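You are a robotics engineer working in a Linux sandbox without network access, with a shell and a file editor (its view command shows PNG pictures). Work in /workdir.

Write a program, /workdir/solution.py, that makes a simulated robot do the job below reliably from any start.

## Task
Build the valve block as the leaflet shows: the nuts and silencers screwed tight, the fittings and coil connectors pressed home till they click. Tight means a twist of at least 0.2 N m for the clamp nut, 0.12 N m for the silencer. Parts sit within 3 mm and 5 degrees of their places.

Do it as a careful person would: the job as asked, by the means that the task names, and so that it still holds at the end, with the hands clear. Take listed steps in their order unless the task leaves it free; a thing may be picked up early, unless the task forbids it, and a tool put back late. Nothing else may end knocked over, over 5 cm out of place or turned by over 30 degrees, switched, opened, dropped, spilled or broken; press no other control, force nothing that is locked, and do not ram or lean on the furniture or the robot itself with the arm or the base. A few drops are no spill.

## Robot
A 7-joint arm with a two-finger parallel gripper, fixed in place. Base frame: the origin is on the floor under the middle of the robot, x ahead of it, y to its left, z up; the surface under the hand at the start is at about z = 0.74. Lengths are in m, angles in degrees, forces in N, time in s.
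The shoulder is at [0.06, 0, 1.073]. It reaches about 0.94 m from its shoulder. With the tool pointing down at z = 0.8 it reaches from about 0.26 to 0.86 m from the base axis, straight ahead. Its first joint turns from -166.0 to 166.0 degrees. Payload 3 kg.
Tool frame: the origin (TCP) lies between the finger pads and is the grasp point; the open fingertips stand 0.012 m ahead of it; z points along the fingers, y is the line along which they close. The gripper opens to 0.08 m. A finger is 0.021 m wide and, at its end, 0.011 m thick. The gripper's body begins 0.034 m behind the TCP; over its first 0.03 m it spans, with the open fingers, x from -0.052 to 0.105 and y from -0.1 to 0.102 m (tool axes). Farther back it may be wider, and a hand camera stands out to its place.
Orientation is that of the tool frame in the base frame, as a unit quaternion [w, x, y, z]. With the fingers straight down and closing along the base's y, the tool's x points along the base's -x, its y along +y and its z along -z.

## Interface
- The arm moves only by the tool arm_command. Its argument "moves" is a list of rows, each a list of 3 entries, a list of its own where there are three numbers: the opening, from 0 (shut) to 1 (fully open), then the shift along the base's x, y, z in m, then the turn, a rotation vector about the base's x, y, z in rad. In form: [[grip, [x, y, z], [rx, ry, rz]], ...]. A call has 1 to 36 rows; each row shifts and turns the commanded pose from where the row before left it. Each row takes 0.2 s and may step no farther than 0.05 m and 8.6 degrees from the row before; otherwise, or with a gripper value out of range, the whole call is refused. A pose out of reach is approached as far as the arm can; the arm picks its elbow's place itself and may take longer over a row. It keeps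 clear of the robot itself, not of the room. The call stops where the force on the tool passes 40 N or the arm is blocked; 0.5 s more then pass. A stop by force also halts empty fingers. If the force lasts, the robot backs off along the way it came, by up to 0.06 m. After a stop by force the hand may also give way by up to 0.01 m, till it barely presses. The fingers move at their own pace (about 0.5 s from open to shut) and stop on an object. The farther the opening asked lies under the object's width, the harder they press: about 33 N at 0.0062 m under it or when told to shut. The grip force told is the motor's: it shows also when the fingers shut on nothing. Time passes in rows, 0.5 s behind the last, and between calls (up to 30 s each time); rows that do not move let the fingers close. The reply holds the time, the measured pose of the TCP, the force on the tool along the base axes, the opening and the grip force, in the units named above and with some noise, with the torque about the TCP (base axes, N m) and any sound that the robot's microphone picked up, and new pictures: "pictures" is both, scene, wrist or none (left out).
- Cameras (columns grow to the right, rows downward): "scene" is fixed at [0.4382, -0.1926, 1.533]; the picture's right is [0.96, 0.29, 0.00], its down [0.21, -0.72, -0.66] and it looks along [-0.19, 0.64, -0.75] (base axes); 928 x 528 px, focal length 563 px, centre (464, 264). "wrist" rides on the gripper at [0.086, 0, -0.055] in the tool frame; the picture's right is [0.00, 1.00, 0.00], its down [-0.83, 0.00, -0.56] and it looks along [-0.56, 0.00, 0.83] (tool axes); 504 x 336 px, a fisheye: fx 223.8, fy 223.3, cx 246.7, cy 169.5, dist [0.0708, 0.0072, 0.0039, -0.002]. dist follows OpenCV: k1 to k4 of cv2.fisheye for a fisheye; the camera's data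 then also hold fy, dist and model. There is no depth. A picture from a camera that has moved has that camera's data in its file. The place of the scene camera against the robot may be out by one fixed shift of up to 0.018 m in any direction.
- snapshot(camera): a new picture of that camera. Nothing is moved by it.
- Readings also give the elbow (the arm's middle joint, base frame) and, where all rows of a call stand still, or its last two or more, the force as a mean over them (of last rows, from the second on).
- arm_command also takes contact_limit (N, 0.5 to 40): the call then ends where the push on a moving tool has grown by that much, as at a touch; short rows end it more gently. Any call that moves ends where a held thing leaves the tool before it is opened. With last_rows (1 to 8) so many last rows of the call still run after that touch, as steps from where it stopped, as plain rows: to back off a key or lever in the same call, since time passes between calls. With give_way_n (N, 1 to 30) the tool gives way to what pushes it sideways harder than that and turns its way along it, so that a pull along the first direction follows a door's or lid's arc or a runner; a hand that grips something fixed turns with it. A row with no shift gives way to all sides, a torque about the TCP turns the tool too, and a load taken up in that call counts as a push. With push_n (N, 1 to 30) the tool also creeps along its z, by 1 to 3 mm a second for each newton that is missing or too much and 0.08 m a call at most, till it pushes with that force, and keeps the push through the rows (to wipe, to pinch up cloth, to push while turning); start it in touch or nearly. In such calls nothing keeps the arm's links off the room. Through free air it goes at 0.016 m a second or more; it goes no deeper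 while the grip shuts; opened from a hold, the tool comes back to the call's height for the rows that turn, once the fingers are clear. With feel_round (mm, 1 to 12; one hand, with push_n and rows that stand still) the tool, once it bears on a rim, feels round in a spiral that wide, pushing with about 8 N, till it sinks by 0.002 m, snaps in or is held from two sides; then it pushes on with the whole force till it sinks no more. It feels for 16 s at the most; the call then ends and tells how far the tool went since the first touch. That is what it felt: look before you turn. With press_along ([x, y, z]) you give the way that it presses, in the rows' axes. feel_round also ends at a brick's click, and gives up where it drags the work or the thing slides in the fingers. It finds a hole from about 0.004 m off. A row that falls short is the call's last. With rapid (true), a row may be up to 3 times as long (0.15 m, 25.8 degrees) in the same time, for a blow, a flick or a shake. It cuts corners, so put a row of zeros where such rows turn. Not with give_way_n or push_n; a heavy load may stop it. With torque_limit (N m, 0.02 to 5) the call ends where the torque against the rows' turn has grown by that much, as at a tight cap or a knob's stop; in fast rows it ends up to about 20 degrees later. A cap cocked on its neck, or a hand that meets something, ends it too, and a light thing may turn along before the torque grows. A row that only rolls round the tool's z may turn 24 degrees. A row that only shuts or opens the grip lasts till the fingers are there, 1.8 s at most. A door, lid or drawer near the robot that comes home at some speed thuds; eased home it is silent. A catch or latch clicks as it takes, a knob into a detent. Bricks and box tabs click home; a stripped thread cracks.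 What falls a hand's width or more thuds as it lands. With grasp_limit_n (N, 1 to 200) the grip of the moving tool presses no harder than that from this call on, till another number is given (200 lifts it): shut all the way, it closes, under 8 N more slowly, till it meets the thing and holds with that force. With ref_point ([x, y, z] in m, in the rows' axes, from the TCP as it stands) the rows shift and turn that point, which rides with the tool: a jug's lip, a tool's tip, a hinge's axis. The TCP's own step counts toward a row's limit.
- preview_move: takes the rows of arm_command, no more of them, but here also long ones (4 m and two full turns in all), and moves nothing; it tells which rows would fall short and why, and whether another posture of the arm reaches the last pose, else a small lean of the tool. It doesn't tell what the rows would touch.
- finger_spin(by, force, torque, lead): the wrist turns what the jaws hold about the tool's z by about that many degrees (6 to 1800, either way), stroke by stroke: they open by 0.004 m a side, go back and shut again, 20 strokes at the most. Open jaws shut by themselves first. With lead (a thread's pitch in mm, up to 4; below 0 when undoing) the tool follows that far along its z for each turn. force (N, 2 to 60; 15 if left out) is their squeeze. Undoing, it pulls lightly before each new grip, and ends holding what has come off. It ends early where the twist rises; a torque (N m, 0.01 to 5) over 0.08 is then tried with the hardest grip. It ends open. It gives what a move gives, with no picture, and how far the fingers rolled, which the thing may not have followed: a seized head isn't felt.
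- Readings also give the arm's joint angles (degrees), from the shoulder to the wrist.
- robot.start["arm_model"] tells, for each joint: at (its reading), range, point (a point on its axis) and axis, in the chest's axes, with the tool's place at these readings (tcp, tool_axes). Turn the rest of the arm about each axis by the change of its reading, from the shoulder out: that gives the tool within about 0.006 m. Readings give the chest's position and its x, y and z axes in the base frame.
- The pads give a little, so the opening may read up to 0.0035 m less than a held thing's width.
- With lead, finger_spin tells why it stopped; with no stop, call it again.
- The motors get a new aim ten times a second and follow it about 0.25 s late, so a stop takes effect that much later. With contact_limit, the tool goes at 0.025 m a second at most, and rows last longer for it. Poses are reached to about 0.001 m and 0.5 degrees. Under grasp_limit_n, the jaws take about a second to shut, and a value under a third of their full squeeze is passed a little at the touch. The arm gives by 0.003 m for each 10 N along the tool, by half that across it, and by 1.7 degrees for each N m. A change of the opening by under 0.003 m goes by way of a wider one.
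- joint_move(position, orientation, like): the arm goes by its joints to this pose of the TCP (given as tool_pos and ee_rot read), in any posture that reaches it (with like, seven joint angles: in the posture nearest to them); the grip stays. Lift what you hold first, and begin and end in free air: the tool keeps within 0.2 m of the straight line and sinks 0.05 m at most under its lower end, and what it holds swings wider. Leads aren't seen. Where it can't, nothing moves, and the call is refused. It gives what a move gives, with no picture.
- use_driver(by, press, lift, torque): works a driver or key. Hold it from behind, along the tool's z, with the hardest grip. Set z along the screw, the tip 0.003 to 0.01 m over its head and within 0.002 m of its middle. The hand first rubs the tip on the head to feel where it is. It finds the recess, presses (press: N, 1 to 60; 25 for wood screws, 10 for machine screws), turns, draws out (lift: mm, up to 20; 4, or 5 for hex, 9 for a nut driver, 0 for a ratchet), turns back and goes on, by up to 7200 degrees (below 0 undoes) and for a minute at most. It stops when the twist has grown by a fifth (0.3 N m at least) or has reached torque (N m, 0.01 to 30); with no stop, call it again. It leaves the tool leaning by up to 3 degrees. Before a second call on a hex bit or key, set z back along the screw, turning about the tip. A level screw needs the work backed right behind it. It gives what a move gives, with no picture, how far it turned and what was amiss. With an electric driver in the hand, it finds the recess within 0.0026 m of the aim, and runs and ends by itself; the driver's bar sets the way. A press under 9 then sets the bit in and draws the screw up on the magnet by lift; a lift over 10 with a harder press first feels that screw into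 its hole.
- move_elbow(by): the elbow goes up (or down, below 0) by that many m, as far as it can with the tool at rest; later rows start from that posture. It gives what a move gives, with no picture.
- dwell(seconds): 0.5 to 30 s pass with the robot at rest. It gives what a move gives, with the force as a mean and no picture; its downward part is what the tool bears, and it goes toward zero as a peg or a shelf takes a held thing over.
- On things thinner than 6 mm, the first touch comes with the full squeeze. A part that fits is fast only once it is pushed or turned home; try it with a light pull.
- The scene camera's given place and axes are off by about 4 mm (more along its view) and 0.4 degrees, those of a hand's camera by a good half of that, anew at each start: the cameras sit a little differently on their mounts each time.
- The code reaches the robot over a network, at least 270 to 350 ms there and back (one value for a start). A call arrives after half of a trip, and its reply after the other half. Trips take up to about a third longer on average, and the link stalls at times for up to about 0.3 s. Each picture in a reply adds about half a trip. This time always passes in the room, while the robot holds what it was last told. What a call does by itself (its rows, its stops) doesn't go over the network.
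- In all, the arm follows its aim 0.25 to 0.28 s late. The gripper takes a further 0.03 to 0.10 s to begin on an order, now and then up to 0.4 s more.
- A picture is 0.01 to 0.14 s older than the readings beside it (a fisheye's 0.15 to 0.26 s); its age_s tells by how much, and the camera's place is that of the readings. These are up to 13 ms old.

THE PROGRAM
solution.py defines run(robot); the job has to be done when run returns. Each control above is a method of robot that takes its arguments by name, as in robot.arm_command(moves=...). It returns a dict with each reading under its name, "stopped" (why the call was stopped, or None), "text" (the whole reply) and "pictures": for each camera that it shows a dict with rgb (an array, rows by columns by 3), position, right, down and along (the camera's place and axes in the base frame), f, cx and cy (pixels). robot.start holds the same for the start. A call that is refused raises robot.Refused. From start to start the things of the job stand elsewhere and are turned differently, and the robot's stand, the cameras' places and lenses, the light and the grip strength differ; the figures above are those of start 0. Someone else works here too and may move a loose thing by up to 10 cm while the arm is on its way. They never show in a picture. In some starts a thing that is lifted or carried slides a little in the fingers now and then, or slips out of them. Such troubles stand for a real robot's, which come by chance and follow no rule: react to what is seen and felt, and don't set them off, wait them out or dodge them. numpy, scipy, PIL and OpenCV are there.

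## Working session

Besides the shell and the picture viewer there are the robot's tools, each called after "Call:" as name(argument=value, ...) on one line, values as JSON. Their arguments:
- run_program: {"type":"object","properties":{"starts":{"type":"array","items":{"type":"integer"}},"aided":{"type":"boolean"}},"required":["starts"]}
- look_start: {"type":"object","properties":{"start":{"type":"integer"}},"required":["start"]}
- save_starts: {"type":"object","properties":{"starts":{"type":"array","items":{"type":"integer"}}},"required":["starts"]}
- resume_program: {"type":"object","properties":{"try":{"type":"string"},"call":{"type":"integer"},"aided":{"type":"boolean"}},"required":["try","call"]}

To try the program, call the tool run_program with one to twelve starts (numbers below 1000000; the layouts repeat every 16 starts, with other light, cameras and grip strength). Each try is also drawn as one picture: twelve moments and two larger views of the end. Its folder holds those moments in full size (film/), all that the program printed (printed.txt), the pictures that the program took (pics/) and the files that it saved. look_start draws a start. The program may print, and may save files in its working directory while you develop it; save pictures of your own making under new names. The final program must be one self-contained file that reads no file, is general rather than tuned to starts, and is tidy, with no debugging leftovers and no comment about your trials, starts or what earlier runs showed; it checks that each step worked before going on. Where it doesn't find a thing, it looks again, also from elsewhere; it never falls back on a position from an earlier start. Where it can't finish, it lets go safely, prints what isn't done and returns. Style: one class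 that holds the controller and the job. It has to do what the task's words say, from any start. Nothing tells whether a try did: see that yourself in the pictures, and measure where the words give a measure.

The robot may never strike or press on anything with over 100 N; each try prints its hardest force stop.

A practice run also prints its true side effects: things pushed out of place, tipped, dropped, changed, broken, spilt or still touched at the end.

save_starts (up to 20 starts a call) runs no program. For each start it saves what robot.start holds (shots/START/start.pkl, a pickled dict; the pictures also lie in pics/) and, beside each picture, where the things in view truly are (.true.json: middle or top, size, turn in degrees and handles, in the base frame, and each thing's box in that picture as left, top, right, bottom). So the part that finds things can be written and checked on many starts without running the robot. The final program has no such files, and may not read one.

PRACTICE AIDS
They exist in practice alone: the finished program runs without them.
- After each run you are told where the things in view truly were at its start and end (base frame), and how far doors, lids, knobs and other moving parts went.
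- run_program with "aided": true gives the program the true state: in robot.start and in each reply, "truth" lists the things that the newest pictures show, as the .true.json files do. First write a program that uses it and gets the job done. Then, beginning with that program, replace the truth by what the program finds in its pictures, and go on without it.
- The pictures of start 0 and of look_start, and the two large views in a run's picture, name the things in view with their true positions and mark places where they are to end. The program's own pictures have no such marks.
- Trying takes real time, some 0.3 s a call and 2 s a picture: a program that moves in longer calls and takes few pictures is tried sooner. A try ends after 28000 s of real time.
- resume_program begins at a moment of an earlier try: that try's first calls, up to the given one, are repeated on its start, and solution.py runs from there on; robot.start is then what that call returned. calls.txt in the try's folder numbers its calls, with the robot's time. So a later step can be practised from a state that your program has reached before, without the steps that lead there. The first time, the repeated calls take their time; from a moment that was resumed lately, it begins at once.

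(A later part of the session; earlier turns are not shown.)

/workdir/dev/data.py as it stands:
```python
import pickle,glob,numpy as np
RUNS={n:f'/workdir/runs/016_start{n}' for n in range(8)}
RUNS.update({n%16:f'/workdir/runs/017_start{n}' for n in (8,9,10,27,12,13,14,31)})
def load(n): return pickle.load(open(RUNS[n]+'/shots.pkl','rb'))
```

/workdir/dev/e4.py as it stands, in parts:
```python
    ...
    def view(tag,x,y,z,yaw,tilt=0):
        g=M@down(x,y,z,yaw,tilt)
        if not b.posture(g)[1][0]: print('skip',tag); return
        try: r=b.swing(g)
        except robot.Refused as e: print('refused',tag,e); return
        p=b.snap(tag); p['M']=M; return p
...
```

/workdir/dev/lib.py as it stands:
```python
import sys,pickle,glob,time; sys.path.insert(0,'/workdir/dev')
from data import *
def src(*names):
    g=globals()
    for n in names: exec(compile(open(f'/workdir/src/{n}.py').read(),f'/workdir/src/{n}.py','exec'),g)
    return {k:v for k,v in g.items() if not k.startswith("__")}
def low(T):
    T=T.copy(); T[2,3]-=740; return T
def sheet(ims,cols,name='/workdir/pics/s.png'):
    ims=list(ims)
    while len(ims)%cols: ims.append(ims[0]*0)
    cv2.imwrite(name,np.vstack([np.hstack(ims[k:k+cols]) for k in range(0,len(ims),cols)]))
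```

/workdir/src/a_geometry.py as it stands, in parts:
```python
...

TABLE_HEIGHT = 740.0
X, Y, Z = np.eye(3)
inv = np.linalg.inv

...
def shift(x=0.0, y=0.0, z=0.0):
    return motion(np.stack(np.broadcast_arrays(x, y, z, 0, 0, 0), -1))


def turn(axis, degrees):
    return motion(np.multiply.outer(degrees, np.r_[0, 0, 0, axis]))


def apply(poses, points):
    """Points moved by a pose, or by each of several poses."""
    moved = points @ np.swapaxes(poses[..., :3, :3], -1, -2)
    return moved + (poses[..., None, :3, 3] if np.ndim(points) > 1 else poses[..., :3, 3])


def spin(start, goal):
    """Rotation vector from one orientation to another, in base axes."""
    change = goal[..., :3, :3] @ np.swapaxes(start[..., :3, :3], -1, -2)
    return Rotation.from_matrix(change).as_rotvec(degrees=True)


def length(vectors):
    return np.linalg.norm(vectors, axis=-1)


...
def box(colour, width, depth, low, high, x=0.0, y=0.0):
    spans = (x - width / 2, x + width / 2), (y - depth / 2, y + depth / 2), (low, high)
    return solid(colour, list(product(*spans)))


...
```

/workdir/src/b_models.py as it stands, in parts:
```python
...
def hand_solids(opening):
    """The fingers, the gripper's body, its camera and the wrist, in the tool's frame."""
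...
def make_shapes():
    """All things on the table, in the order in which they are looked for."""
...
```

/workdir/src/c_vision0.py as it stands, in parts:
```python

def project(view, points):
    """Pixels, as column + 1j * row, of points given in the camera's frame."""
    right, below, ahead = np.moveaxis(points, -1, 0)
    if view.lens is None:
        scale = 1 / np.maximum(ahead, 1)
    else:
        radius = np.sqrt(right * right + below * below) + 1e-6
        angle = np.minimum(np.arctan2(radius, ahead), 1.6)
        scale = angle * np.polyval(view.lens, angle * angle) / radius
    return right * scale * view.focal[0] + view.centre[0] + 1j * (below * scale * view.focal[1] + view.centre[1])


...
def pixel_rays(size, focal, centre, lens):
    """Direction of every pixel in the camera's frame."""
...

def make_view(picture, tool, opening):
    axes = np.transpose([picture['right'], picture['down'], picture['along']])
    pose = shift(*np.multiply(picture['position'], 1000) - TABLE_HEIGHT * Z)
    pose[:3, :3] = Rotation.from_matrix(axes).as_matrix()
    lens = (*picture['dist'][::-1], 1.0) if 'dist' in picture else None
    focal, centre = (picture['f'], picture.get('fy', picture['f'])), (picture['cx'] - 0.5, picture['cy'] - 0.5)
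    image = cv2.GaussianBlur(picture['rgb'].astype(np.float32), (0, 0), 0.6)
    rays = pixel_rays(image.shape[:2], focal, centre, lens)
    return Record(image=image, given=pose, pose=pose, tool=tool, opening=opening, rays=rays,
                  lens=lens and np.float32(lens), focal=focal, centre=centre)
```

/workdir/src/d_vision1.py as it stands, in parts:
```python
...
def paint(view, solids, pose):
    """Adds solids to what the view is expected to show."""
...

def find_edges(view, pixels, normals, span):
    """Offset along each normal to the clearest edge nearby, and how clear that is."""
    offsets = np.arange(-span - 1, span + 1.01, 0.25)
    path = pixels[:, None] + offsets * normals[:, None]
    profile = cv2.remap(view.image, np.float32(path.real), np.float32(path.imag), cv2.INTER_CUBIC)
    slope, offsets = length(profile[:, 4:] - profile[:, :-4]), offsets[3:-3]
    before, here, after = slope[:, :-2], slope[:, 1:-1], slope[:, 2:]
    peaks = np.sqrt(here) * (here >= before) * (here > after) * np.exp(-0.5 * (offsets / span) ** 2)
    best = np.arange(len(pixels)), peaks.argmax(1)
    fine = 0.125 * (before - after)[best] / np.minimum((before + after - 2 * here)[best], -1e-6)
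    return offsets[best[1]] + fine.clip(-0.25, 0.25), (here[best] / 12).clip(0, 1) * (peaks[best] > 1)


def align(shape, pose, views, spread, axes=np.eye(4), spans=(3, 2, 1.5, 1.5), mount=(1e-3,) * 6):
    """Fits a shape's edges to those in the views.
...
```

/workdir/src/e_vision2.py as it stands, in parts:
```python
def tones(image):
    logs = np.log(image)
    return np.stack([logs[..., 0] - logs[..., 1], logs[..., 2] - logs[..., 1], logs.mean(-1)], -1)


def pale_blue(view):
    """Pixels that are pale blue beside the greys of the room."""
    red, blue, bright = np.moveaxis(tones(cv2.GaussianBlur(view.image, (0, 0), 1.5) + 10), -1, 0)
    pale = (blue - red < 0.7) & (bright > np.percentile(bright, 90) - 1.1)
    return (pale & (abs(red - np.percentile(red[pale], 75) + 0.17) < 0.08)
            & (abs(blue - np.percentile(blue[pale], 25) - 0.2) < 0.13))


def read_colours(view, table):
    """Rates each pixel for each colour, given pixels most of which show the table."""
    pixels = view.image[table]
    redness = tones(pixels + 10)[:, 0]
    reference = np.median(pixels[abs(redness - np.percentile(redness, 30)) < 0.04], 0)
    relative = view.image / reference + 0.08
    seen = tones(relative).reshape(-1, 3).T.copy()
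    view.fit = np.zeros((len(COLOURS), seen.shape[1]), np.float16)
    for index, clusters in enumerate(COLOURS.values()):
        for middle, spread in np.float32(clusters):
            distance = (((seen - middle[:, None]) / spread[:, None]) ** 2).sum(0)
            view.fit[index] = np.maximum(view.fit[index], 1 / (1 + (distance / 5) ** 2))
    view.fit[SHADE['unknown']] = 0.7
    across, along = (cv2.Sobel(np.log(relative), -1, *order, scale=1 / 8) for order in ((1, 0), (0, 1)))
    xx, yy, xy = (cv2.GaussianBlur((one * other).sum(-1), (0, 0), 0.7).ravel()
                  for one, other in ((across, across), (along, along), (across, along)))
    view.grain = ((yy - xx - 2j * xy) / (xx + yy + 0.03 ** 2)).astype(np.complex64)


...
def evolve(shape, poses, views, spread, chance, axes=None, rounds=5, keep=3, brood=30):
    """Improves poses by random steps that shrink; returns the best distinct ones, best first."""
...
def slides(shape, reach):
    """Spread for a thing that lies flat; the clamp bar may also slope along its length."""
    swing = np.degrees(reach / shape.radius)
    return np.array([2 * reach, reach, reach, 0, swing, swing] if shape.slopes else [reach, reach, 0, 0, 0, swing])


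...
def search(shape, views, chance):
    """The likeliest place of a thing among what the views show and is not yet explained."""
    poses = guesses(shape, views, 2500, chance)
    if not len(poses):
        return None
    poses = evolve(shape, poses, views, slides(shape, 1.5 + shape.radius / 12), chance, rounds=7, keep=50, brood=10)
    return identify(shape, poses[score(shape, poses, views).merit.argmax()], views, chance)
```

```bash
cd /workdir; python3 - <<'E'
import re
p='src/c_vision0.py'; s=open(p).read()
s=s[:s.index('def make_view')]+'''def make_view(picture, mount=np.eye(4)):
    """A picture with its camera, whose given place is corrected by the mount."""
    axes = np.transpose([picture['right'], picture['down'], picture['along']])
    given = shift(*np.multiply(picture['position'], 1000) - TABLE_HEIGHT * Z)
    given[:3, :3] = Rotation.from_matrix(axes).as_matrix()
    lens = (*picture['dist'][::-1], 1.0) if 'dist' in picture else None
    focal, centre = (picture['f'], picture.get('fy', picture['f'])), (picture['cx'] - 0.5, picture['cy'] - 0.5)
    image = cv2.GaussianBlur(picture['rgb'].astype(np.float32), (0, 0), 0.6)
    rays = pixel_rays(image.shape[:2], focal, centre, lens)
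    rim = cv2.dilate(np.uint8((picture['rgb'].max(2) < 3) & (rays[..., 2] < 0.6)), np.ones((9, 9))) > 0
    rim[:3] = rim[-3:] = rim[:, :3] = rim[:, -3:] = True
    return Record(image=image, given=given, pose=given @ mount, rays=rays, rim=rim, masks=[],
                  lens=lens and np.float32(lens), focal=focal, centre=centre)
'''
s=s.replace('\n\ndef project','\n\n# Cameras\n\ndef project',1)
open(p,'w').write(s)
p='src/d_vision1.py'; s=open(p).read()
s=s.replace('''def find_edges''','''def expect(view, scenery):
    """Works out the depth and colour of each pixel from the view's masks and some pairs of solids and pose."""
    view.depth = np.where(view.rim, 0, 1e4).astype(np.float32)
    view.expected = np.full(view.rim.shape, SHADE['unknown'], np.uint8)
    for solids, pose in view.masks + scenery:
        paint(view, solids, pose)


# Finding things

def find_edges''')
open(p,'w').write(s)
p='src/e_vision2.py'; s=open(p).read()
s=s.replace('''def read_colours''','''def find_table(view, shoulder):
    """The table top in the scene camera's view. Its frame stands on the middle of the edge nearest the robot."""
    rays = view.rays @ view.pose[:3, :3].T
    eye = view.pose[:3, 3]
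    flat = (eye - rays * (eye[2] / np.minimum(rays[..., 2:], -0.05)))[..., :2]
    mask = cv2.morphologyEx(np.uint8(pale_blue(view) & (length(flat) < 1500)), cv2.MORPH_OPEN, np.ones((5, 5)))
    count, labels, patches, _ = cv2.connectedComponentsWithStats(cv2.dilate(mask, np.ones((15, 15))))
    if count < 2:
        raise RuntimeError('the table is not in sight')
    points = flat[(labels == 1 + patches[1:, cv2.CC_STAT_AREA].argmax()) & (mask > 0)]
    middle, _, angle = cv2.minAreaRect(np.float32(points))
    frame = max(turn(Z, angle + np.arange(0, 360, 90)), key=lambda axes: axes[:2, 1] @ (middle - shoulder[:2]))
    low, high = np.percentile(points @ frame[:2, :2], (0.02, 99.98), axis=0)
    pose, (width, depth) = frame @ shift((low[0] + high[0]) / 2, low[1]), high - low

    red, blue, _ = np.moveaxis(tones(view.image + 10), -1, 0)
    across, along = np.moveaxis((flat - pose[:2, 3]) @ pose[:2, :2], -1, 0)
    walls = [box('unknown', width + 400, 200, 0, 900, y=depth + OVERHANG + 100)]
    for side in -1, 1:
        strip = (abs(side * across - width / 2 - 100) < 70) & (abs(along - depth / 2) < depth / 2)
        if (blue - red > 0.8)[strip].sum() > 0.15 * strip.sum():
            walls.append(box('unknown', 200, 3 * depth, 0, 900, side * (width / 2 + OVERHANG + 100)))
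    return Record(pose=pose, width=width, depth=depth, walls=walls,
                  solids=[box('table', width, depth, -20, -3, y=depth / 2)])


def read_colours''')
open(p,'w').write(s)
p='src/a_geometry.py'; s=open(p).read()
s=s.replace("TABLE_HEIGHT = 740.0\n","TABLE_HEIGHT = 740.0\nOVERHANG = 20.0  # how far the arm may stand out over a table edge that has a wall behind it\n")
open(p,'w').write(s)
E
cat > dev/u1.py <<'E'
from lib import *
globals().update(src('a_geometry','b_models','c_vision0','d_vision1','e_vision2'))
CAL=pickle.load(open('calib.pkl','rb')); SH=make_shapes(); MAN=SH['manifold']; chance=np.random.default_rng(0)
ims=[]
for f in sorted(glob.glob('../shots/*/start.pkl'),key=lambda f:int(f.split('/')[2]))[int(sys.argv[1])::2]:
    n=int(f.split('/')[2]); s=pickle.load(open(f,'rb')); M=CAL[n%16][0]; t0=time.time()
    v=make_view(s['pictures']['scene']); T=find_table(v,np.array([60,0,333.]))
    expect(v,[(T.solids,T.pose)]); read_colours(v,pale_blue(v)&(v.expected==0))
    m=search(MAN,[v],chance); E=inv(M)@m.pose; line=f'{n} q{m.quality:.2f} err {E[:2,3].round(0)} {spin(M,m.pose)[2]:.1f}'
    c=evolve(MAN,M[None],[v],slides(MAN,8),chance)[0]
    v.pose=M@inv(c)@v.given
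    _,mo,share=align(MAN,M,[v],np.zeros(6),spans=(4,3,2,1.5,1.5),mount=(8,8,12,.4,.4,.4)); v.pose=v.pose@mo
    T=find_table(v,np.array([60,0,333.])); L=inv(M)@T.pose
    print(line,f'share {share:.2f} yaw {spin(M,T.pose)[2]:.1f} left {apply(L,np.array([[-T.width/2,0,0],[-T.width/2,400,0]]))[:,0].round(0)} right {L[0,3]+T.width/2:.0f} front {L[1,3]:.0f} back {L[1,3]+T.depth:.0f} walls {[int(w.corners[:,0].mean()) for w in T.walls]} {time.time()-t0:.1f}s',flush=True)
E
cd dev; export OMP_NUM_THREADS=1; (python3 u1.py 0 > /tmp/A.txt & python3 u1.py 1 > /tmp/B.txt; wait); cat /tmp/A.txt /tmp/B.txt | sort -n
```

```text
0 q0.80 err [ 6. 21.] -0.1 share 0.71 yaw 0.1 left [-346. -347.] right 356 front -121 back 500 walls [0, -470] 1.3s
1 q0.77 err [ 7. -2.] 0.1 share 0.73 yaw 0.1 left [-351. -351.] right 362 front -120 back 499 walls [0, -476] 1.3s
2 q0.78 err [  5. -15.] 0.0 share 0.72 yaw 0.3 left [-345. -347.] right 359 front -128 back 500 walls [0, -472] 0.9s
3 q0.80 err [-14.  -8.] 0.0 share 0.68 yaw 0.1 left [-345. -346.] right 357 front -120 back 500 walls [0, -471] 1.0s
4 q0.79 err [-6. -1.] -0.5 share 0.74 yaw 0.2 left [-345. -347.] right 360 front -118 back 508 walls [0, -472] 1.0s
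5 q0.81 err [ -6. -13.] 0.2 share 0.60 yaw -0.0 left [-346. -346.] right 355 front -125 back 499 walls [0, -470] 0.9s
6 q0.76 err [  0. -13.] 0.0 share 0.71 yaw 0.3 left [-345. -347.] right 365 front -123 back 499 walls [0, -475] 1.0s
7 q0.78 err [ 3. -5.] -0.1 share 0.69 yaw 0.4 left [-345. -348.] right 362 front -122 back 500 walls [0, -473] 1.0s
8 q0.82 err [4. 2.] 0.0 share 0.74 yaw 0.4 left [-345. -347.] right 360 front -122 back 498 walls [0, -472] 0.8s
9 q0.82 err [10. -1.] 0.4 share 0.76 yaw 0.4 left [-345. -348.] right 358 front -119 back 500 walls [0, -471] 1.0s
10 q0.76 err [ 7. -0.] -0.1 share 0.75 yaw 0.1 left [-346. -347.] right 366 front -128 back 501 walls [0, -476] 0.8s
11 q0.82 err [ -2. -13.] -0.1 share 0.73 yaw 0.2 left [-346. -348.] right 355 front -120 back 498 walls [0, -470] 0.9s
12 q0.81 err [ 10. -12.] -0.1 share 0.85 yaw -0.1 left [-351. -351.] right 350 front -121 back 499 walls [0, -470] 0.9s
13 q0.77 err [10. 11.] -0.2 share 0.68 yaw 0.8 left [-345. -350.] right 372 front -129 back 498 walls [0, -478] 0.9s
14 q0.83 err [ 10. -12.] 0.1 share 0.71 yaw 0.4 left [-346. -348.] right 353 front -117 back 498 walls [0, -469] 0.9s
15 q0.77 err [-0. 12.] 0.2 share 0.65 yaw 0.1 left [-346. -346.] right 360 front -124 back 498 walls [0, -473] 1.0s
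16 q0.77 err [13.  1.] -0.3 share 0.79 yaw 0.3 left [-346. -348.] right 357 front -122 back 497 walls [0, -471] 1.0s
17 q0.75 err [12.  6.] -0.4 share 0.75 yaw 0.4 left [-346. -349.] right 357 front -139 back 499 walls [0, -471] 1.0s
18 q0.79 err [-19.   2.] -0.4 share 0.65 yaw -0.1 left [-344. -344.] right 358 front -125 back 501 walls [0, -471] 0.9s
19 q0.76 err [-17.  10.] 0.4 share 0.62 yaw -0.1 left [-345. -344.] right 358 front -129 back 503 walls [0, -471] 0.9s
20 q0.72 err [-6.  2.] 0.6 share 0.71 yaw -0.4 left [-345. -342.] right 369 front -127 back 503 walls [0, -477] 1.1s
21 q0.54 err [177. 296.] -1.6 share 0.59 yaw -0.1 left [-349. -348.] right 353 front -118 back 503 walls [0, -470] 1.0s
22 q0.78 err [-2. 11.] -0.2 share 0.77 yaw 0.1 left [-345. -345.] right 361 front -117 back 501 walls [0, -473] 0.9s
23 q0.78 err [-11.  -3.] 0.0 share 0.70 yaw 0.1 left [-346. -347.] right 357 front -120 back 501 walls [0, -471] 0.9s
24 q0.75 err [-6. -5.] 0.0 share 0.72 yaw 0.1 left [-346. -346.] right 361 front -120 back 500 walls [0, -473] 0.9s
25 q0.77 err [-5. 13.] -0.2 share 0.72 yaw 0.1 left [-346. -347.] right 358 front -120 back 501 walls [0, -472] 0.9s
26 q0.75 err [  2. -20.] 0.4 share 0.82 yaw 0.1 left [-346. -347.] right 360 front -120 back 500 walls [0, -473] 0.9s
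27 q0.71 err [ 6. -5.] -0.2 share 0.58 yaw 1.4 left [-345. -355.] right 360 front -135 back 492 walls [0, -472] 0.9s
28 q0.71 err [ 21. -20.] 0.3 share 0.84 yaw 0.1 left [-344. -345.] right 370 front -120 back 500 walls [0, -477] 0.8s
29 q0.82 err [ 5. -2.] -0.5 share 0.69 yaw 0.4 left [-345. -348.] right 359 front -119 back 504 walls [0, -472] 0.9s
30 q0.50 err [ 31. 347.] 178.5 share 0.22 yaw 13.1 left [-304. -395.] right 388 front -99 back 521 walls [0, -470] 0.8s
31 q0.83 err [ 7. 15.] -0.0 share 0.73 yaw 0.2 left [-347. -348.] right 352 front -116 back 502 walls [0, -469] 0.8s
33 q0.77 err [-17.   4.] -0.1 share 0.67 yaw 0.1 left [-346. -346.] right 357 front -120 back 498 walls [0, -471] 0.8s
34 q0.76 err [-10.   7.] 0.0 share 0.65 yaw 0.1 left [-345. -346.] right 359 front -131 back 502 walls [0, -472] 0.8s
35 q0.75 err [22. -3.] -0.5 share 0.75 yaw 0.6 left [-345. -350.] right 363 front -125 back 498 walls [0, -474] 0.8s
38 q0.79 err [-3.  7.] -0.8 share 0.62 yaw 0.3 left [-345. -347.] right 361 front -128 back 501 walls [0, -472] 0.8s
41 q0.80 err [13. -7.] -0.1 share 0.77 yaw 0.2 left [-349. -350.] right 350 front -118 back 500 walls [0, -469] 0.8s
43 q0.77 err [11.  7.] -0.2 share 0.74 yaw 0.0 left [-345. -345.] right 358 front -129 back 500 walls [0, -471] 0.8s
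49 q0.74 err [ 2. 18.] 0.0 share 0.68 yaw 0.5 left [-343. -347.] right 368 front -139 back 501 walls [0, -475] 1.0s
50 q0.77 err [ 0. 18.] -0.2 share 0.61 yaw 0.2 left [-345. -346.] right 360 front -133 back 501 walls [0, -472] 0.8s
51 q0.83 err [  5. -10.] -0.2 share 0.76 yaw 0.1 left [-346. -346.] right 357 front -121 back 499 walls [0, -471] 0.8s
54 q0.77 err [-7. -4.] -0.0 share 0.67 yaw 0.0 left [-346. -346.] right 358 front -124 back 501 walls [0, -472] 0.9s
57 q0.78 err [6. 6.] -0.1 share 0.80 yaw 0.3 left [-347. -349.] right 360 front -120 back 498 walls [0, -473] 0.9s
59 q0.79 err [-1.  2.] -0.2 share 0.84 yaw 0.2 left [-347. -349.] right 350 front -118 back 501 walls [0, -468] 0.9s
65 q0.80 err [-3.  3.] 0.0 share 0.71 yaw 0.2 left [-346. -347.] right 357 front -125 back 499 walls [0, -471] 0.9s
67 q0.73 err [ 9. -5.] 0.2 share 0.76 yaw 0.1 left [-345. -346.] right 360 front -122 back 501 walls [0, -472] 1.0s
70 q0.79 err [ 4. -9.] 0.0 share 0.71 yaw 0.2 left [-346. -347.] right 357 front -125 back 499 walls [0, -471] 0.9s
73 q0.80 err [-14. -13.] -0.1 share 0.74 yaw 0.2 left [-349. -351.] right 348 front -117 back 502 walls [0, -468] 0.8s
75 q0.77 err [-9. -7.] -0.4 share 0.85 yaw -0.1 left [-351. -350.] right 345 front -120 back 498 walls [0, -467] 0.9s
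81 q0.80 err [3. 8.] -0.3 share 0.69 yaw 0.2 left [-345. -346.] right 363 front -123 back 500 walls [0, -473] 0.8s
89 q0.58 err [-0. -8.] 0.5 share 0.69 yaw 0.3 left [-344. -346.] right 384 front -124 back 500 walls [0, -484] 0.8s
97 q0.77 err [ 2. 14.] 0.3 share 0.58 yaw -0.0 left [-346. -346.] right 357 front -129 back 500 walls [0, -471] 0.8s
```

```bash
cd /workdir/dev; python3 - <<'E'
from lib import *
import cv2,numpy as np
globals().update(src('a_geometry'))
sheet([pickle.load(open(f'../shots/{n}/start.pkl','rb'))['pictures']['scene']['rgb'][:,:,::-1] for n in (21,30,89,27)],2)
E
```

```text
(no output)
```

View /workdir/pics/s.png

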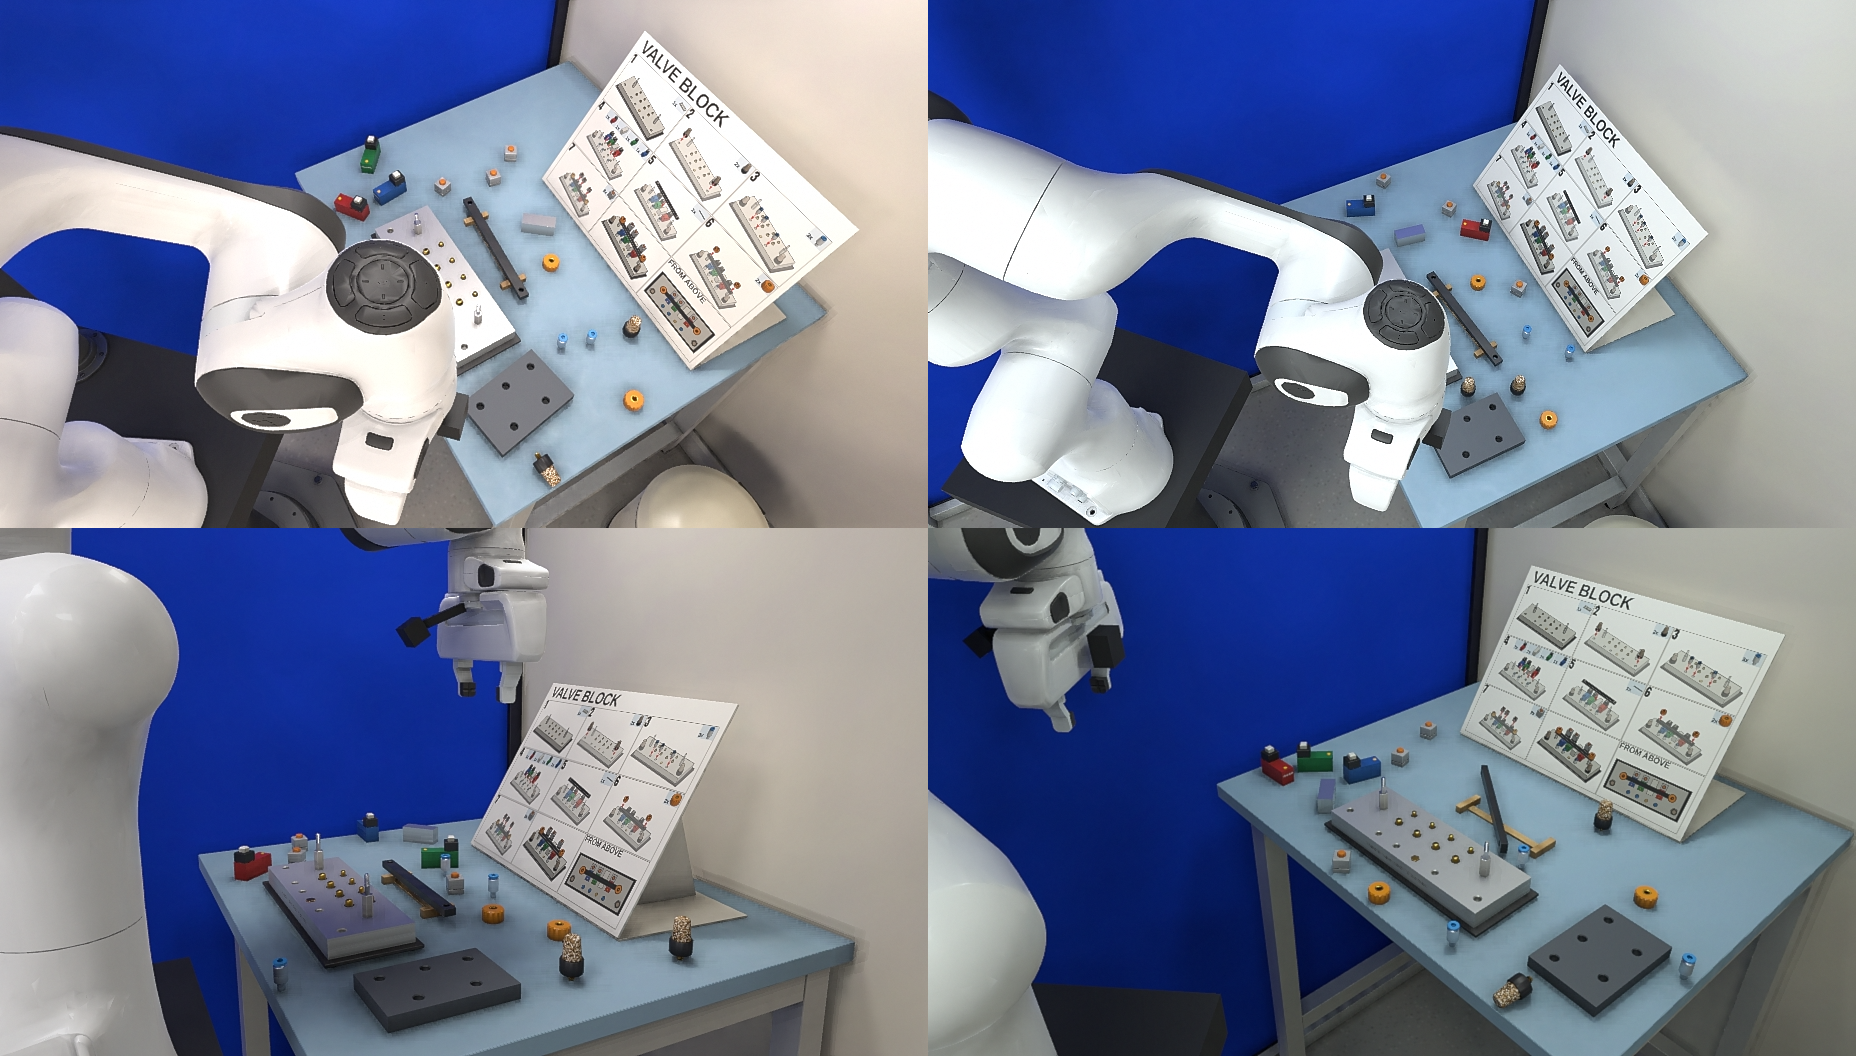

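```bash
cd /workdir; python3 - <<'E'
p='src/e_vision2.py'; s=open(p).read()
a,b=s.index('def find_table'),s.index('def read_colours')
s=s[:a]+'''def table_plane(view):
    """Where each pixel's ray meets the height of the table top; far away for rays that do not."""
    rays, eye = view.rays @ view.pose[:3, :3].T, view.pose[:3, 3]
    return (eye - rays * (eye[2] / np.minimum(rays[..., 2:], -0.01)))[..., :2]


def find_table(views, masks, shoulder):
    """The table top and the walls at it, given its pixels. Its frame stands on the edge nearest the robot."""
    flats, points = [table_plane(view) for view in views], []
    for flat, mask in zip(flats, masks):
        mask = cv2.morphologyEx(np.uint8(mask & (length(flat) < 1500)), cv2.MORPH_OPEN, np.ones((5, 5)))
        count, labels, patches, _ = cv2.connectedComponentsWithStats(cv2.dilate(mask, np.ones((15, 15))))
        if count > 1:
            points.append(flat[(labels == 1 + patches[1:, cv2.CC_STAT_AREA].argmax()) & (mask > 0)])
    if not points:
        raise RuntimeError('the table is not in sight')
    points = np.concatenate(points)
    middle, _, angle = cv2.minAreaRect(np.float32(points))
    frame = max(turn(Z, angle + np.arange(0, 360, 90)), key=lambda axes: axes[:2, 1] @ (middle - shoulder[:2]))
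    low, high = np.percentile(points @ frame[:2, :2], (0.02, 99.98), axis=0)
    pose, (width, depth) = frame @ shift((low[0] + high[0]) / 2, low[1]), high - low

    red, blue, _ = np.concatenate([tones(view.image + 10).reshape(-1, 3) for view in views]).T
    across, along = ((np.concatenate(flats).reshape(-1, 2) - pose[:2, 3]) @ pose[:2, :2]).T
    walls = [box('unknown', width + 400, 200, 0, 900, y=depth + OVERHANG + 100)]
    for side in -1, 1:
        strip = (abs(side * across - width / 2 - 100) < 70) & (abs(along - depth / 2) < depth / 2)
        if (blue - red > 0.8)[strip].sum() > 0.15 * strip.sum():
            walls.append(box('unknown', 200, 3 * depth, 0, 900, side * (width / 2 + OVERHANG + 100)))
    return Record(pose=pose, width=width, depth=depth, walls=walls,
                  solids=[box('table', width, depth, -20, -3, y=depth / 2)])


'''+s[b:]
open(p,'w').write(s)
E
cat > dev/u2.py <<'E'
from lib import *
globals().update(src('a_geometry','b_models','c_vision0','d_vision1','e_vision2'))
CAL=pickle.load(open('calib.pkl','rb')); SH=make_shapes(); MAN=SH['manifold']; chance=np.random.default_rng(0); sh=np.array([60,0,333.])
def look(s,T,mount=np.eye(4),more=[]):
    v=make_view(s,mount); v.masks=[(hand_solids(round(s['width']*1000))[:5],low(s['tool']))]
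    expect(v,[(T.solids,T.pose)]+more); read_colours(v,v.expected==0); return v
if __name__=='__main__':
  for n in range(16)[int(sys.argv[1])::2]:
    S=load(n); M,mount=CAL[n]; t0=time.time()
    v=make_view(S[0]); T=find_table([v],[pale_blue(v)],sh)
    A=[look(s,T) for s in S if s['tag'][0]=='A' and not (n==1 and s['tag']=='A1')]
    lf=search(SH['leaflet'],A,chance)
    for v in A: paint(v,SH['leaflet'].solids,lf.pose)
    m=search(MAN,A,chance); E=inv(M)@m.pose; line=f'{n} leaf {lf.quality:.2f} q{m.quality:.2f} err {E[:2,3].round(0)} {spin(M,m.pose)[2]:.1f} {time.time()-t0:.1f}s'
    C=[look(s,T) for s in S if s['tag'][0]=='C']
    P,mo,share=align(MAN,m.pose,A+C,(10,10,0,0,0,2),spans=(12,8,6,4,3,2,1.5,1.5),mount=(4,4,4,.5,.5,.5))
    for v in A+C: v.pose=v.given@mo
    T=find_table(A,[(v.fit[0].reshape(v.rim.shape)>0.6)&(v.depth>150) for v in A],sh); L=inv(M)@T.pose
    print(line,f'share {share:.2f} d {(inv(M)@P)[:2,3].round(1)} {(mo-mount)[:3,3].round(1)} yaw {spin(M,T.pose)[2]:.1f} left {apply(L,np.array([[-T.width/2,0,0],[-T.width/2,400,0]]))[:,0].round(0)} right {L[0,3]+T.width/2:.0f} front {L[1,3]:.0f} back {L[1,3]+T.depth:.0f} walls {[int(w.corners[:,0].mean()) for w in T.walls]} {time.time()-t0:.1f}s',flush=True)
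E
cd dev; export OMP_NUM_THREADS=1; (python3 u2.py 0 > /tmp/A.txt & python3 u2.py 1 > /tmp/B.txt; wait); cat /tmp/A.txt /tmp/B.txt | sort -n
python3 - <<'E'
import pickle,glob,numpy as np
CAL=pickle.load(open('calib.pkl','rb'))
for f in sorted(glob.glob('../shots/*/start.pkl'),key=lambda f:int(f.split('/')[2])):
    n=int(f.split('/')[2]); s=pickle.load(open(f,'rb')); p=np.linalg.inv(CAL[n%16][0])@np.r_[np.multiply(s['tool_pos'],1000)-[0,0,740],1]
    if abs(s['joint angles'][2])>25 or p[0]<-200 or p[1]>150: print(n,p[:3].round(),s['joint angles'])
E
```

```text
0 leaf 0.64 q0.76 err [-0.  1.] 0.1 2.7s share 0.77 d [-0. -0.] [-0. -0. -0.] yaw -0.1 left [-348. -347.] right 348 front -115 back 496 walls [0, -467] 5.5s
1 leaf 0.68 q0.82 err [1. 2.] -0.0 2.7s share 0.70 d [-0. -0.] [0.1 0.1 0. ] yaw -0.3 left [-348. -347.] right 348 front -115 back 499 walls [0, -468] 4.9s
2 leaf 0.65 q0.85 err [1. 0.] -0.2 2.0s share 0.78 d [-0.  0.] [-0.2  0.  -0. ] yaw -0.1 left [-348. -347.] right 348 front -115 back 498 walls [0, -467] 3.9s
3 leaf 0.66 q0.83 err [0. 1.] -0.1 2.1s share 0.78 d [-0.  0.] [ 0.2 -0.1 -0. ] yaw -0.2 left [-349. -347.] right 347 front -115 back 497 walls [0, -467] 4.1s
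4 leaf 0.62 q0.83 err [-1. -1.] 0.1 2.3s share 0.73 d [0. 0.] [ 0. -0. -0.] yaw -0.1 left [-348. -347.] right 347 front -115 back 497 walls [0, -467] 4.1s
5 leaf 0.60 q0.83 err [ 1. -2.] -0.1 2.1s share 0.79 d [ 0. -0.] [ 0.   0.1 -0. ] yaw 0.2 left [-347. -348.] right 349 front -115 back 500 walls [0, -467] 4.0s
6 leaf 0.60 q0.78 err [-1.  1.] -0.0 2.2s share 0.74 d [ 0. -0.] [-0.  -0.4  0. ] yaw 0.1 left [-348. -348.] right 348 front -115 back 496 walls [0, -467] 4.1s
7 leaf 0.61 q0.83 err [-0.  0.] 0.1 2.3s share 0.71 d [-0. -0.] [-0.   0.2 -0. ] yaw 0.4 left [-347. -349.] right 349 front -115 back 496 walls [0, -467] 4.0s
8 leaf 0.62 q0.82 err [ 1. -2.] -0.2 2.1s share 0.79 d [ 0. -0.] [ 0.   0.3 -0.1] yaw 0.3 left [-347. -349.] right 349 front -114 back 496 walls [0, -467] 4.0s
9 leaf 0.66 q0.81 err [ 4. -2.] 0.1 2.2s share 0.71 d [ 0. -0.] [-0.2  0.2 -0. ] yaw 0.2 left [-347. -349.] right 348 front -115 back 498 walls [0, -467] 4.3s
10 leaf 0.67 q0.82 err [1. 0.] -0.1 2.3s share 0.75 d [ 0. -0.] [-0.   0.3 -0.1] yaw 0.0 left [-347. -348.] right 349 front -114 back 498 walls [0, -468] 4.4s
11 leaf 0.60 q0.81 err [ 0. -0.] 0.2 2.0s share 0.69 d [ 0. -0.] [-0.   0.2  0. ] yaw -0.2 left [-349. -347.] right 348 front -115 back 497 walls [0, -468] 3.9s
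12 leaf 0.64 q0.81 err [-2. -1.] 0.2 2.1s share 0.79 d [ 0. -0.] [ 0.  -0.1 -0. ] yaw 0.2 left [-347. -348.] right 348 front -115 back 500 walls [0, -467] 3.9s
13 leaf 0.66 q0.81 err [ 2. -0.] -0.1 2.3s share 0.77 d [ 0. -0.] [ 0.   0.1 -0. ] yaw 0.1 left [-347. -348.] right 348 front -114 back 497 walls [0, -467] 4.3s
14 leaf 0.65 q0.83 err [-1.  1.] -0.1 2.3s share 0.72 d [ 0. -0.] [-0.   0.4 -0. ] yaw -0.1 left [-348. -347.] right 348 front -115 back 496 walls [0, -467] 4.3s
15 leaf 0.66 q0.81 err [-3.  1.] 0.1 2.2s share 0.70 d [-0.  0.] [ 0.  -0.3 -0. ] yaw -0.3 left [-349. -347.] right 347 front -115 back 496 walls [0, -468] 4.0s
1 [-261. -297.  357.] [10.2, 80.6, 126.5, 143.5, -54.3, 102.6, -199.1]
3 [-274. -249.  290.] [59.9, -25.2, 37.1, 145.9, 18.1, 56.0, 84.0]
8 [-279. -133.  256.] [76.9, -2.9, 18.8, 133.8, 1.2, 48.9, 94.9]
16 [-226. -167.  325.] [69.1, -28.1, 29.3, 144.4, 15.2, 61.4, 88.0]
17 [-253. -178.  328.] [60.7, -27.7, 31.1, 143.2, 15.8, 62.0, 81.2]
18 [-205.   49.  262.] [68.9, -4.1, 1.6, 134.3, 0.1, 49.7, 70.4]
22 [ 383. -157.  260.] [15.0, -20.0, -45.0, 145.2, -18.2, 50.7, -16.5]
27 [-230. -314.  250.] [54.0, -24.3, 46.7, 149.3, 22.9, 50.2, 82.9]
34 [-250. -102.  355.] [73.1, -29.1, 11.7, 143.4, 6.2, 65.3, 80.7]
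51 [-209.  -71.  332.] [76.0, -7.6, 0.9, 127.1, 0.1, 60.5, 76.8]
65 [-295. -223.  347.] [70.6, -27.0, 29.1, 140.3, 14.2, 64.4, 90.7]
70 [-275. -306.  331.] [62.9, -9.0, 0.1, 129.0, 0.0, 60.0, 63.0]
73 [210. 178. 287.] [6.5, -11.8, 0.3, 138.8, 0.1, 52.9, 6.8]
81 [-286. -109.  319.] [63.3, -11.6, 26.1, 132.1, 6.0, 58.4, 85.9]
89 [ 72. 173. 279.] [22.8, -5.8, 0.3, 133.5, 0.0, 52.3, 23.0]
```

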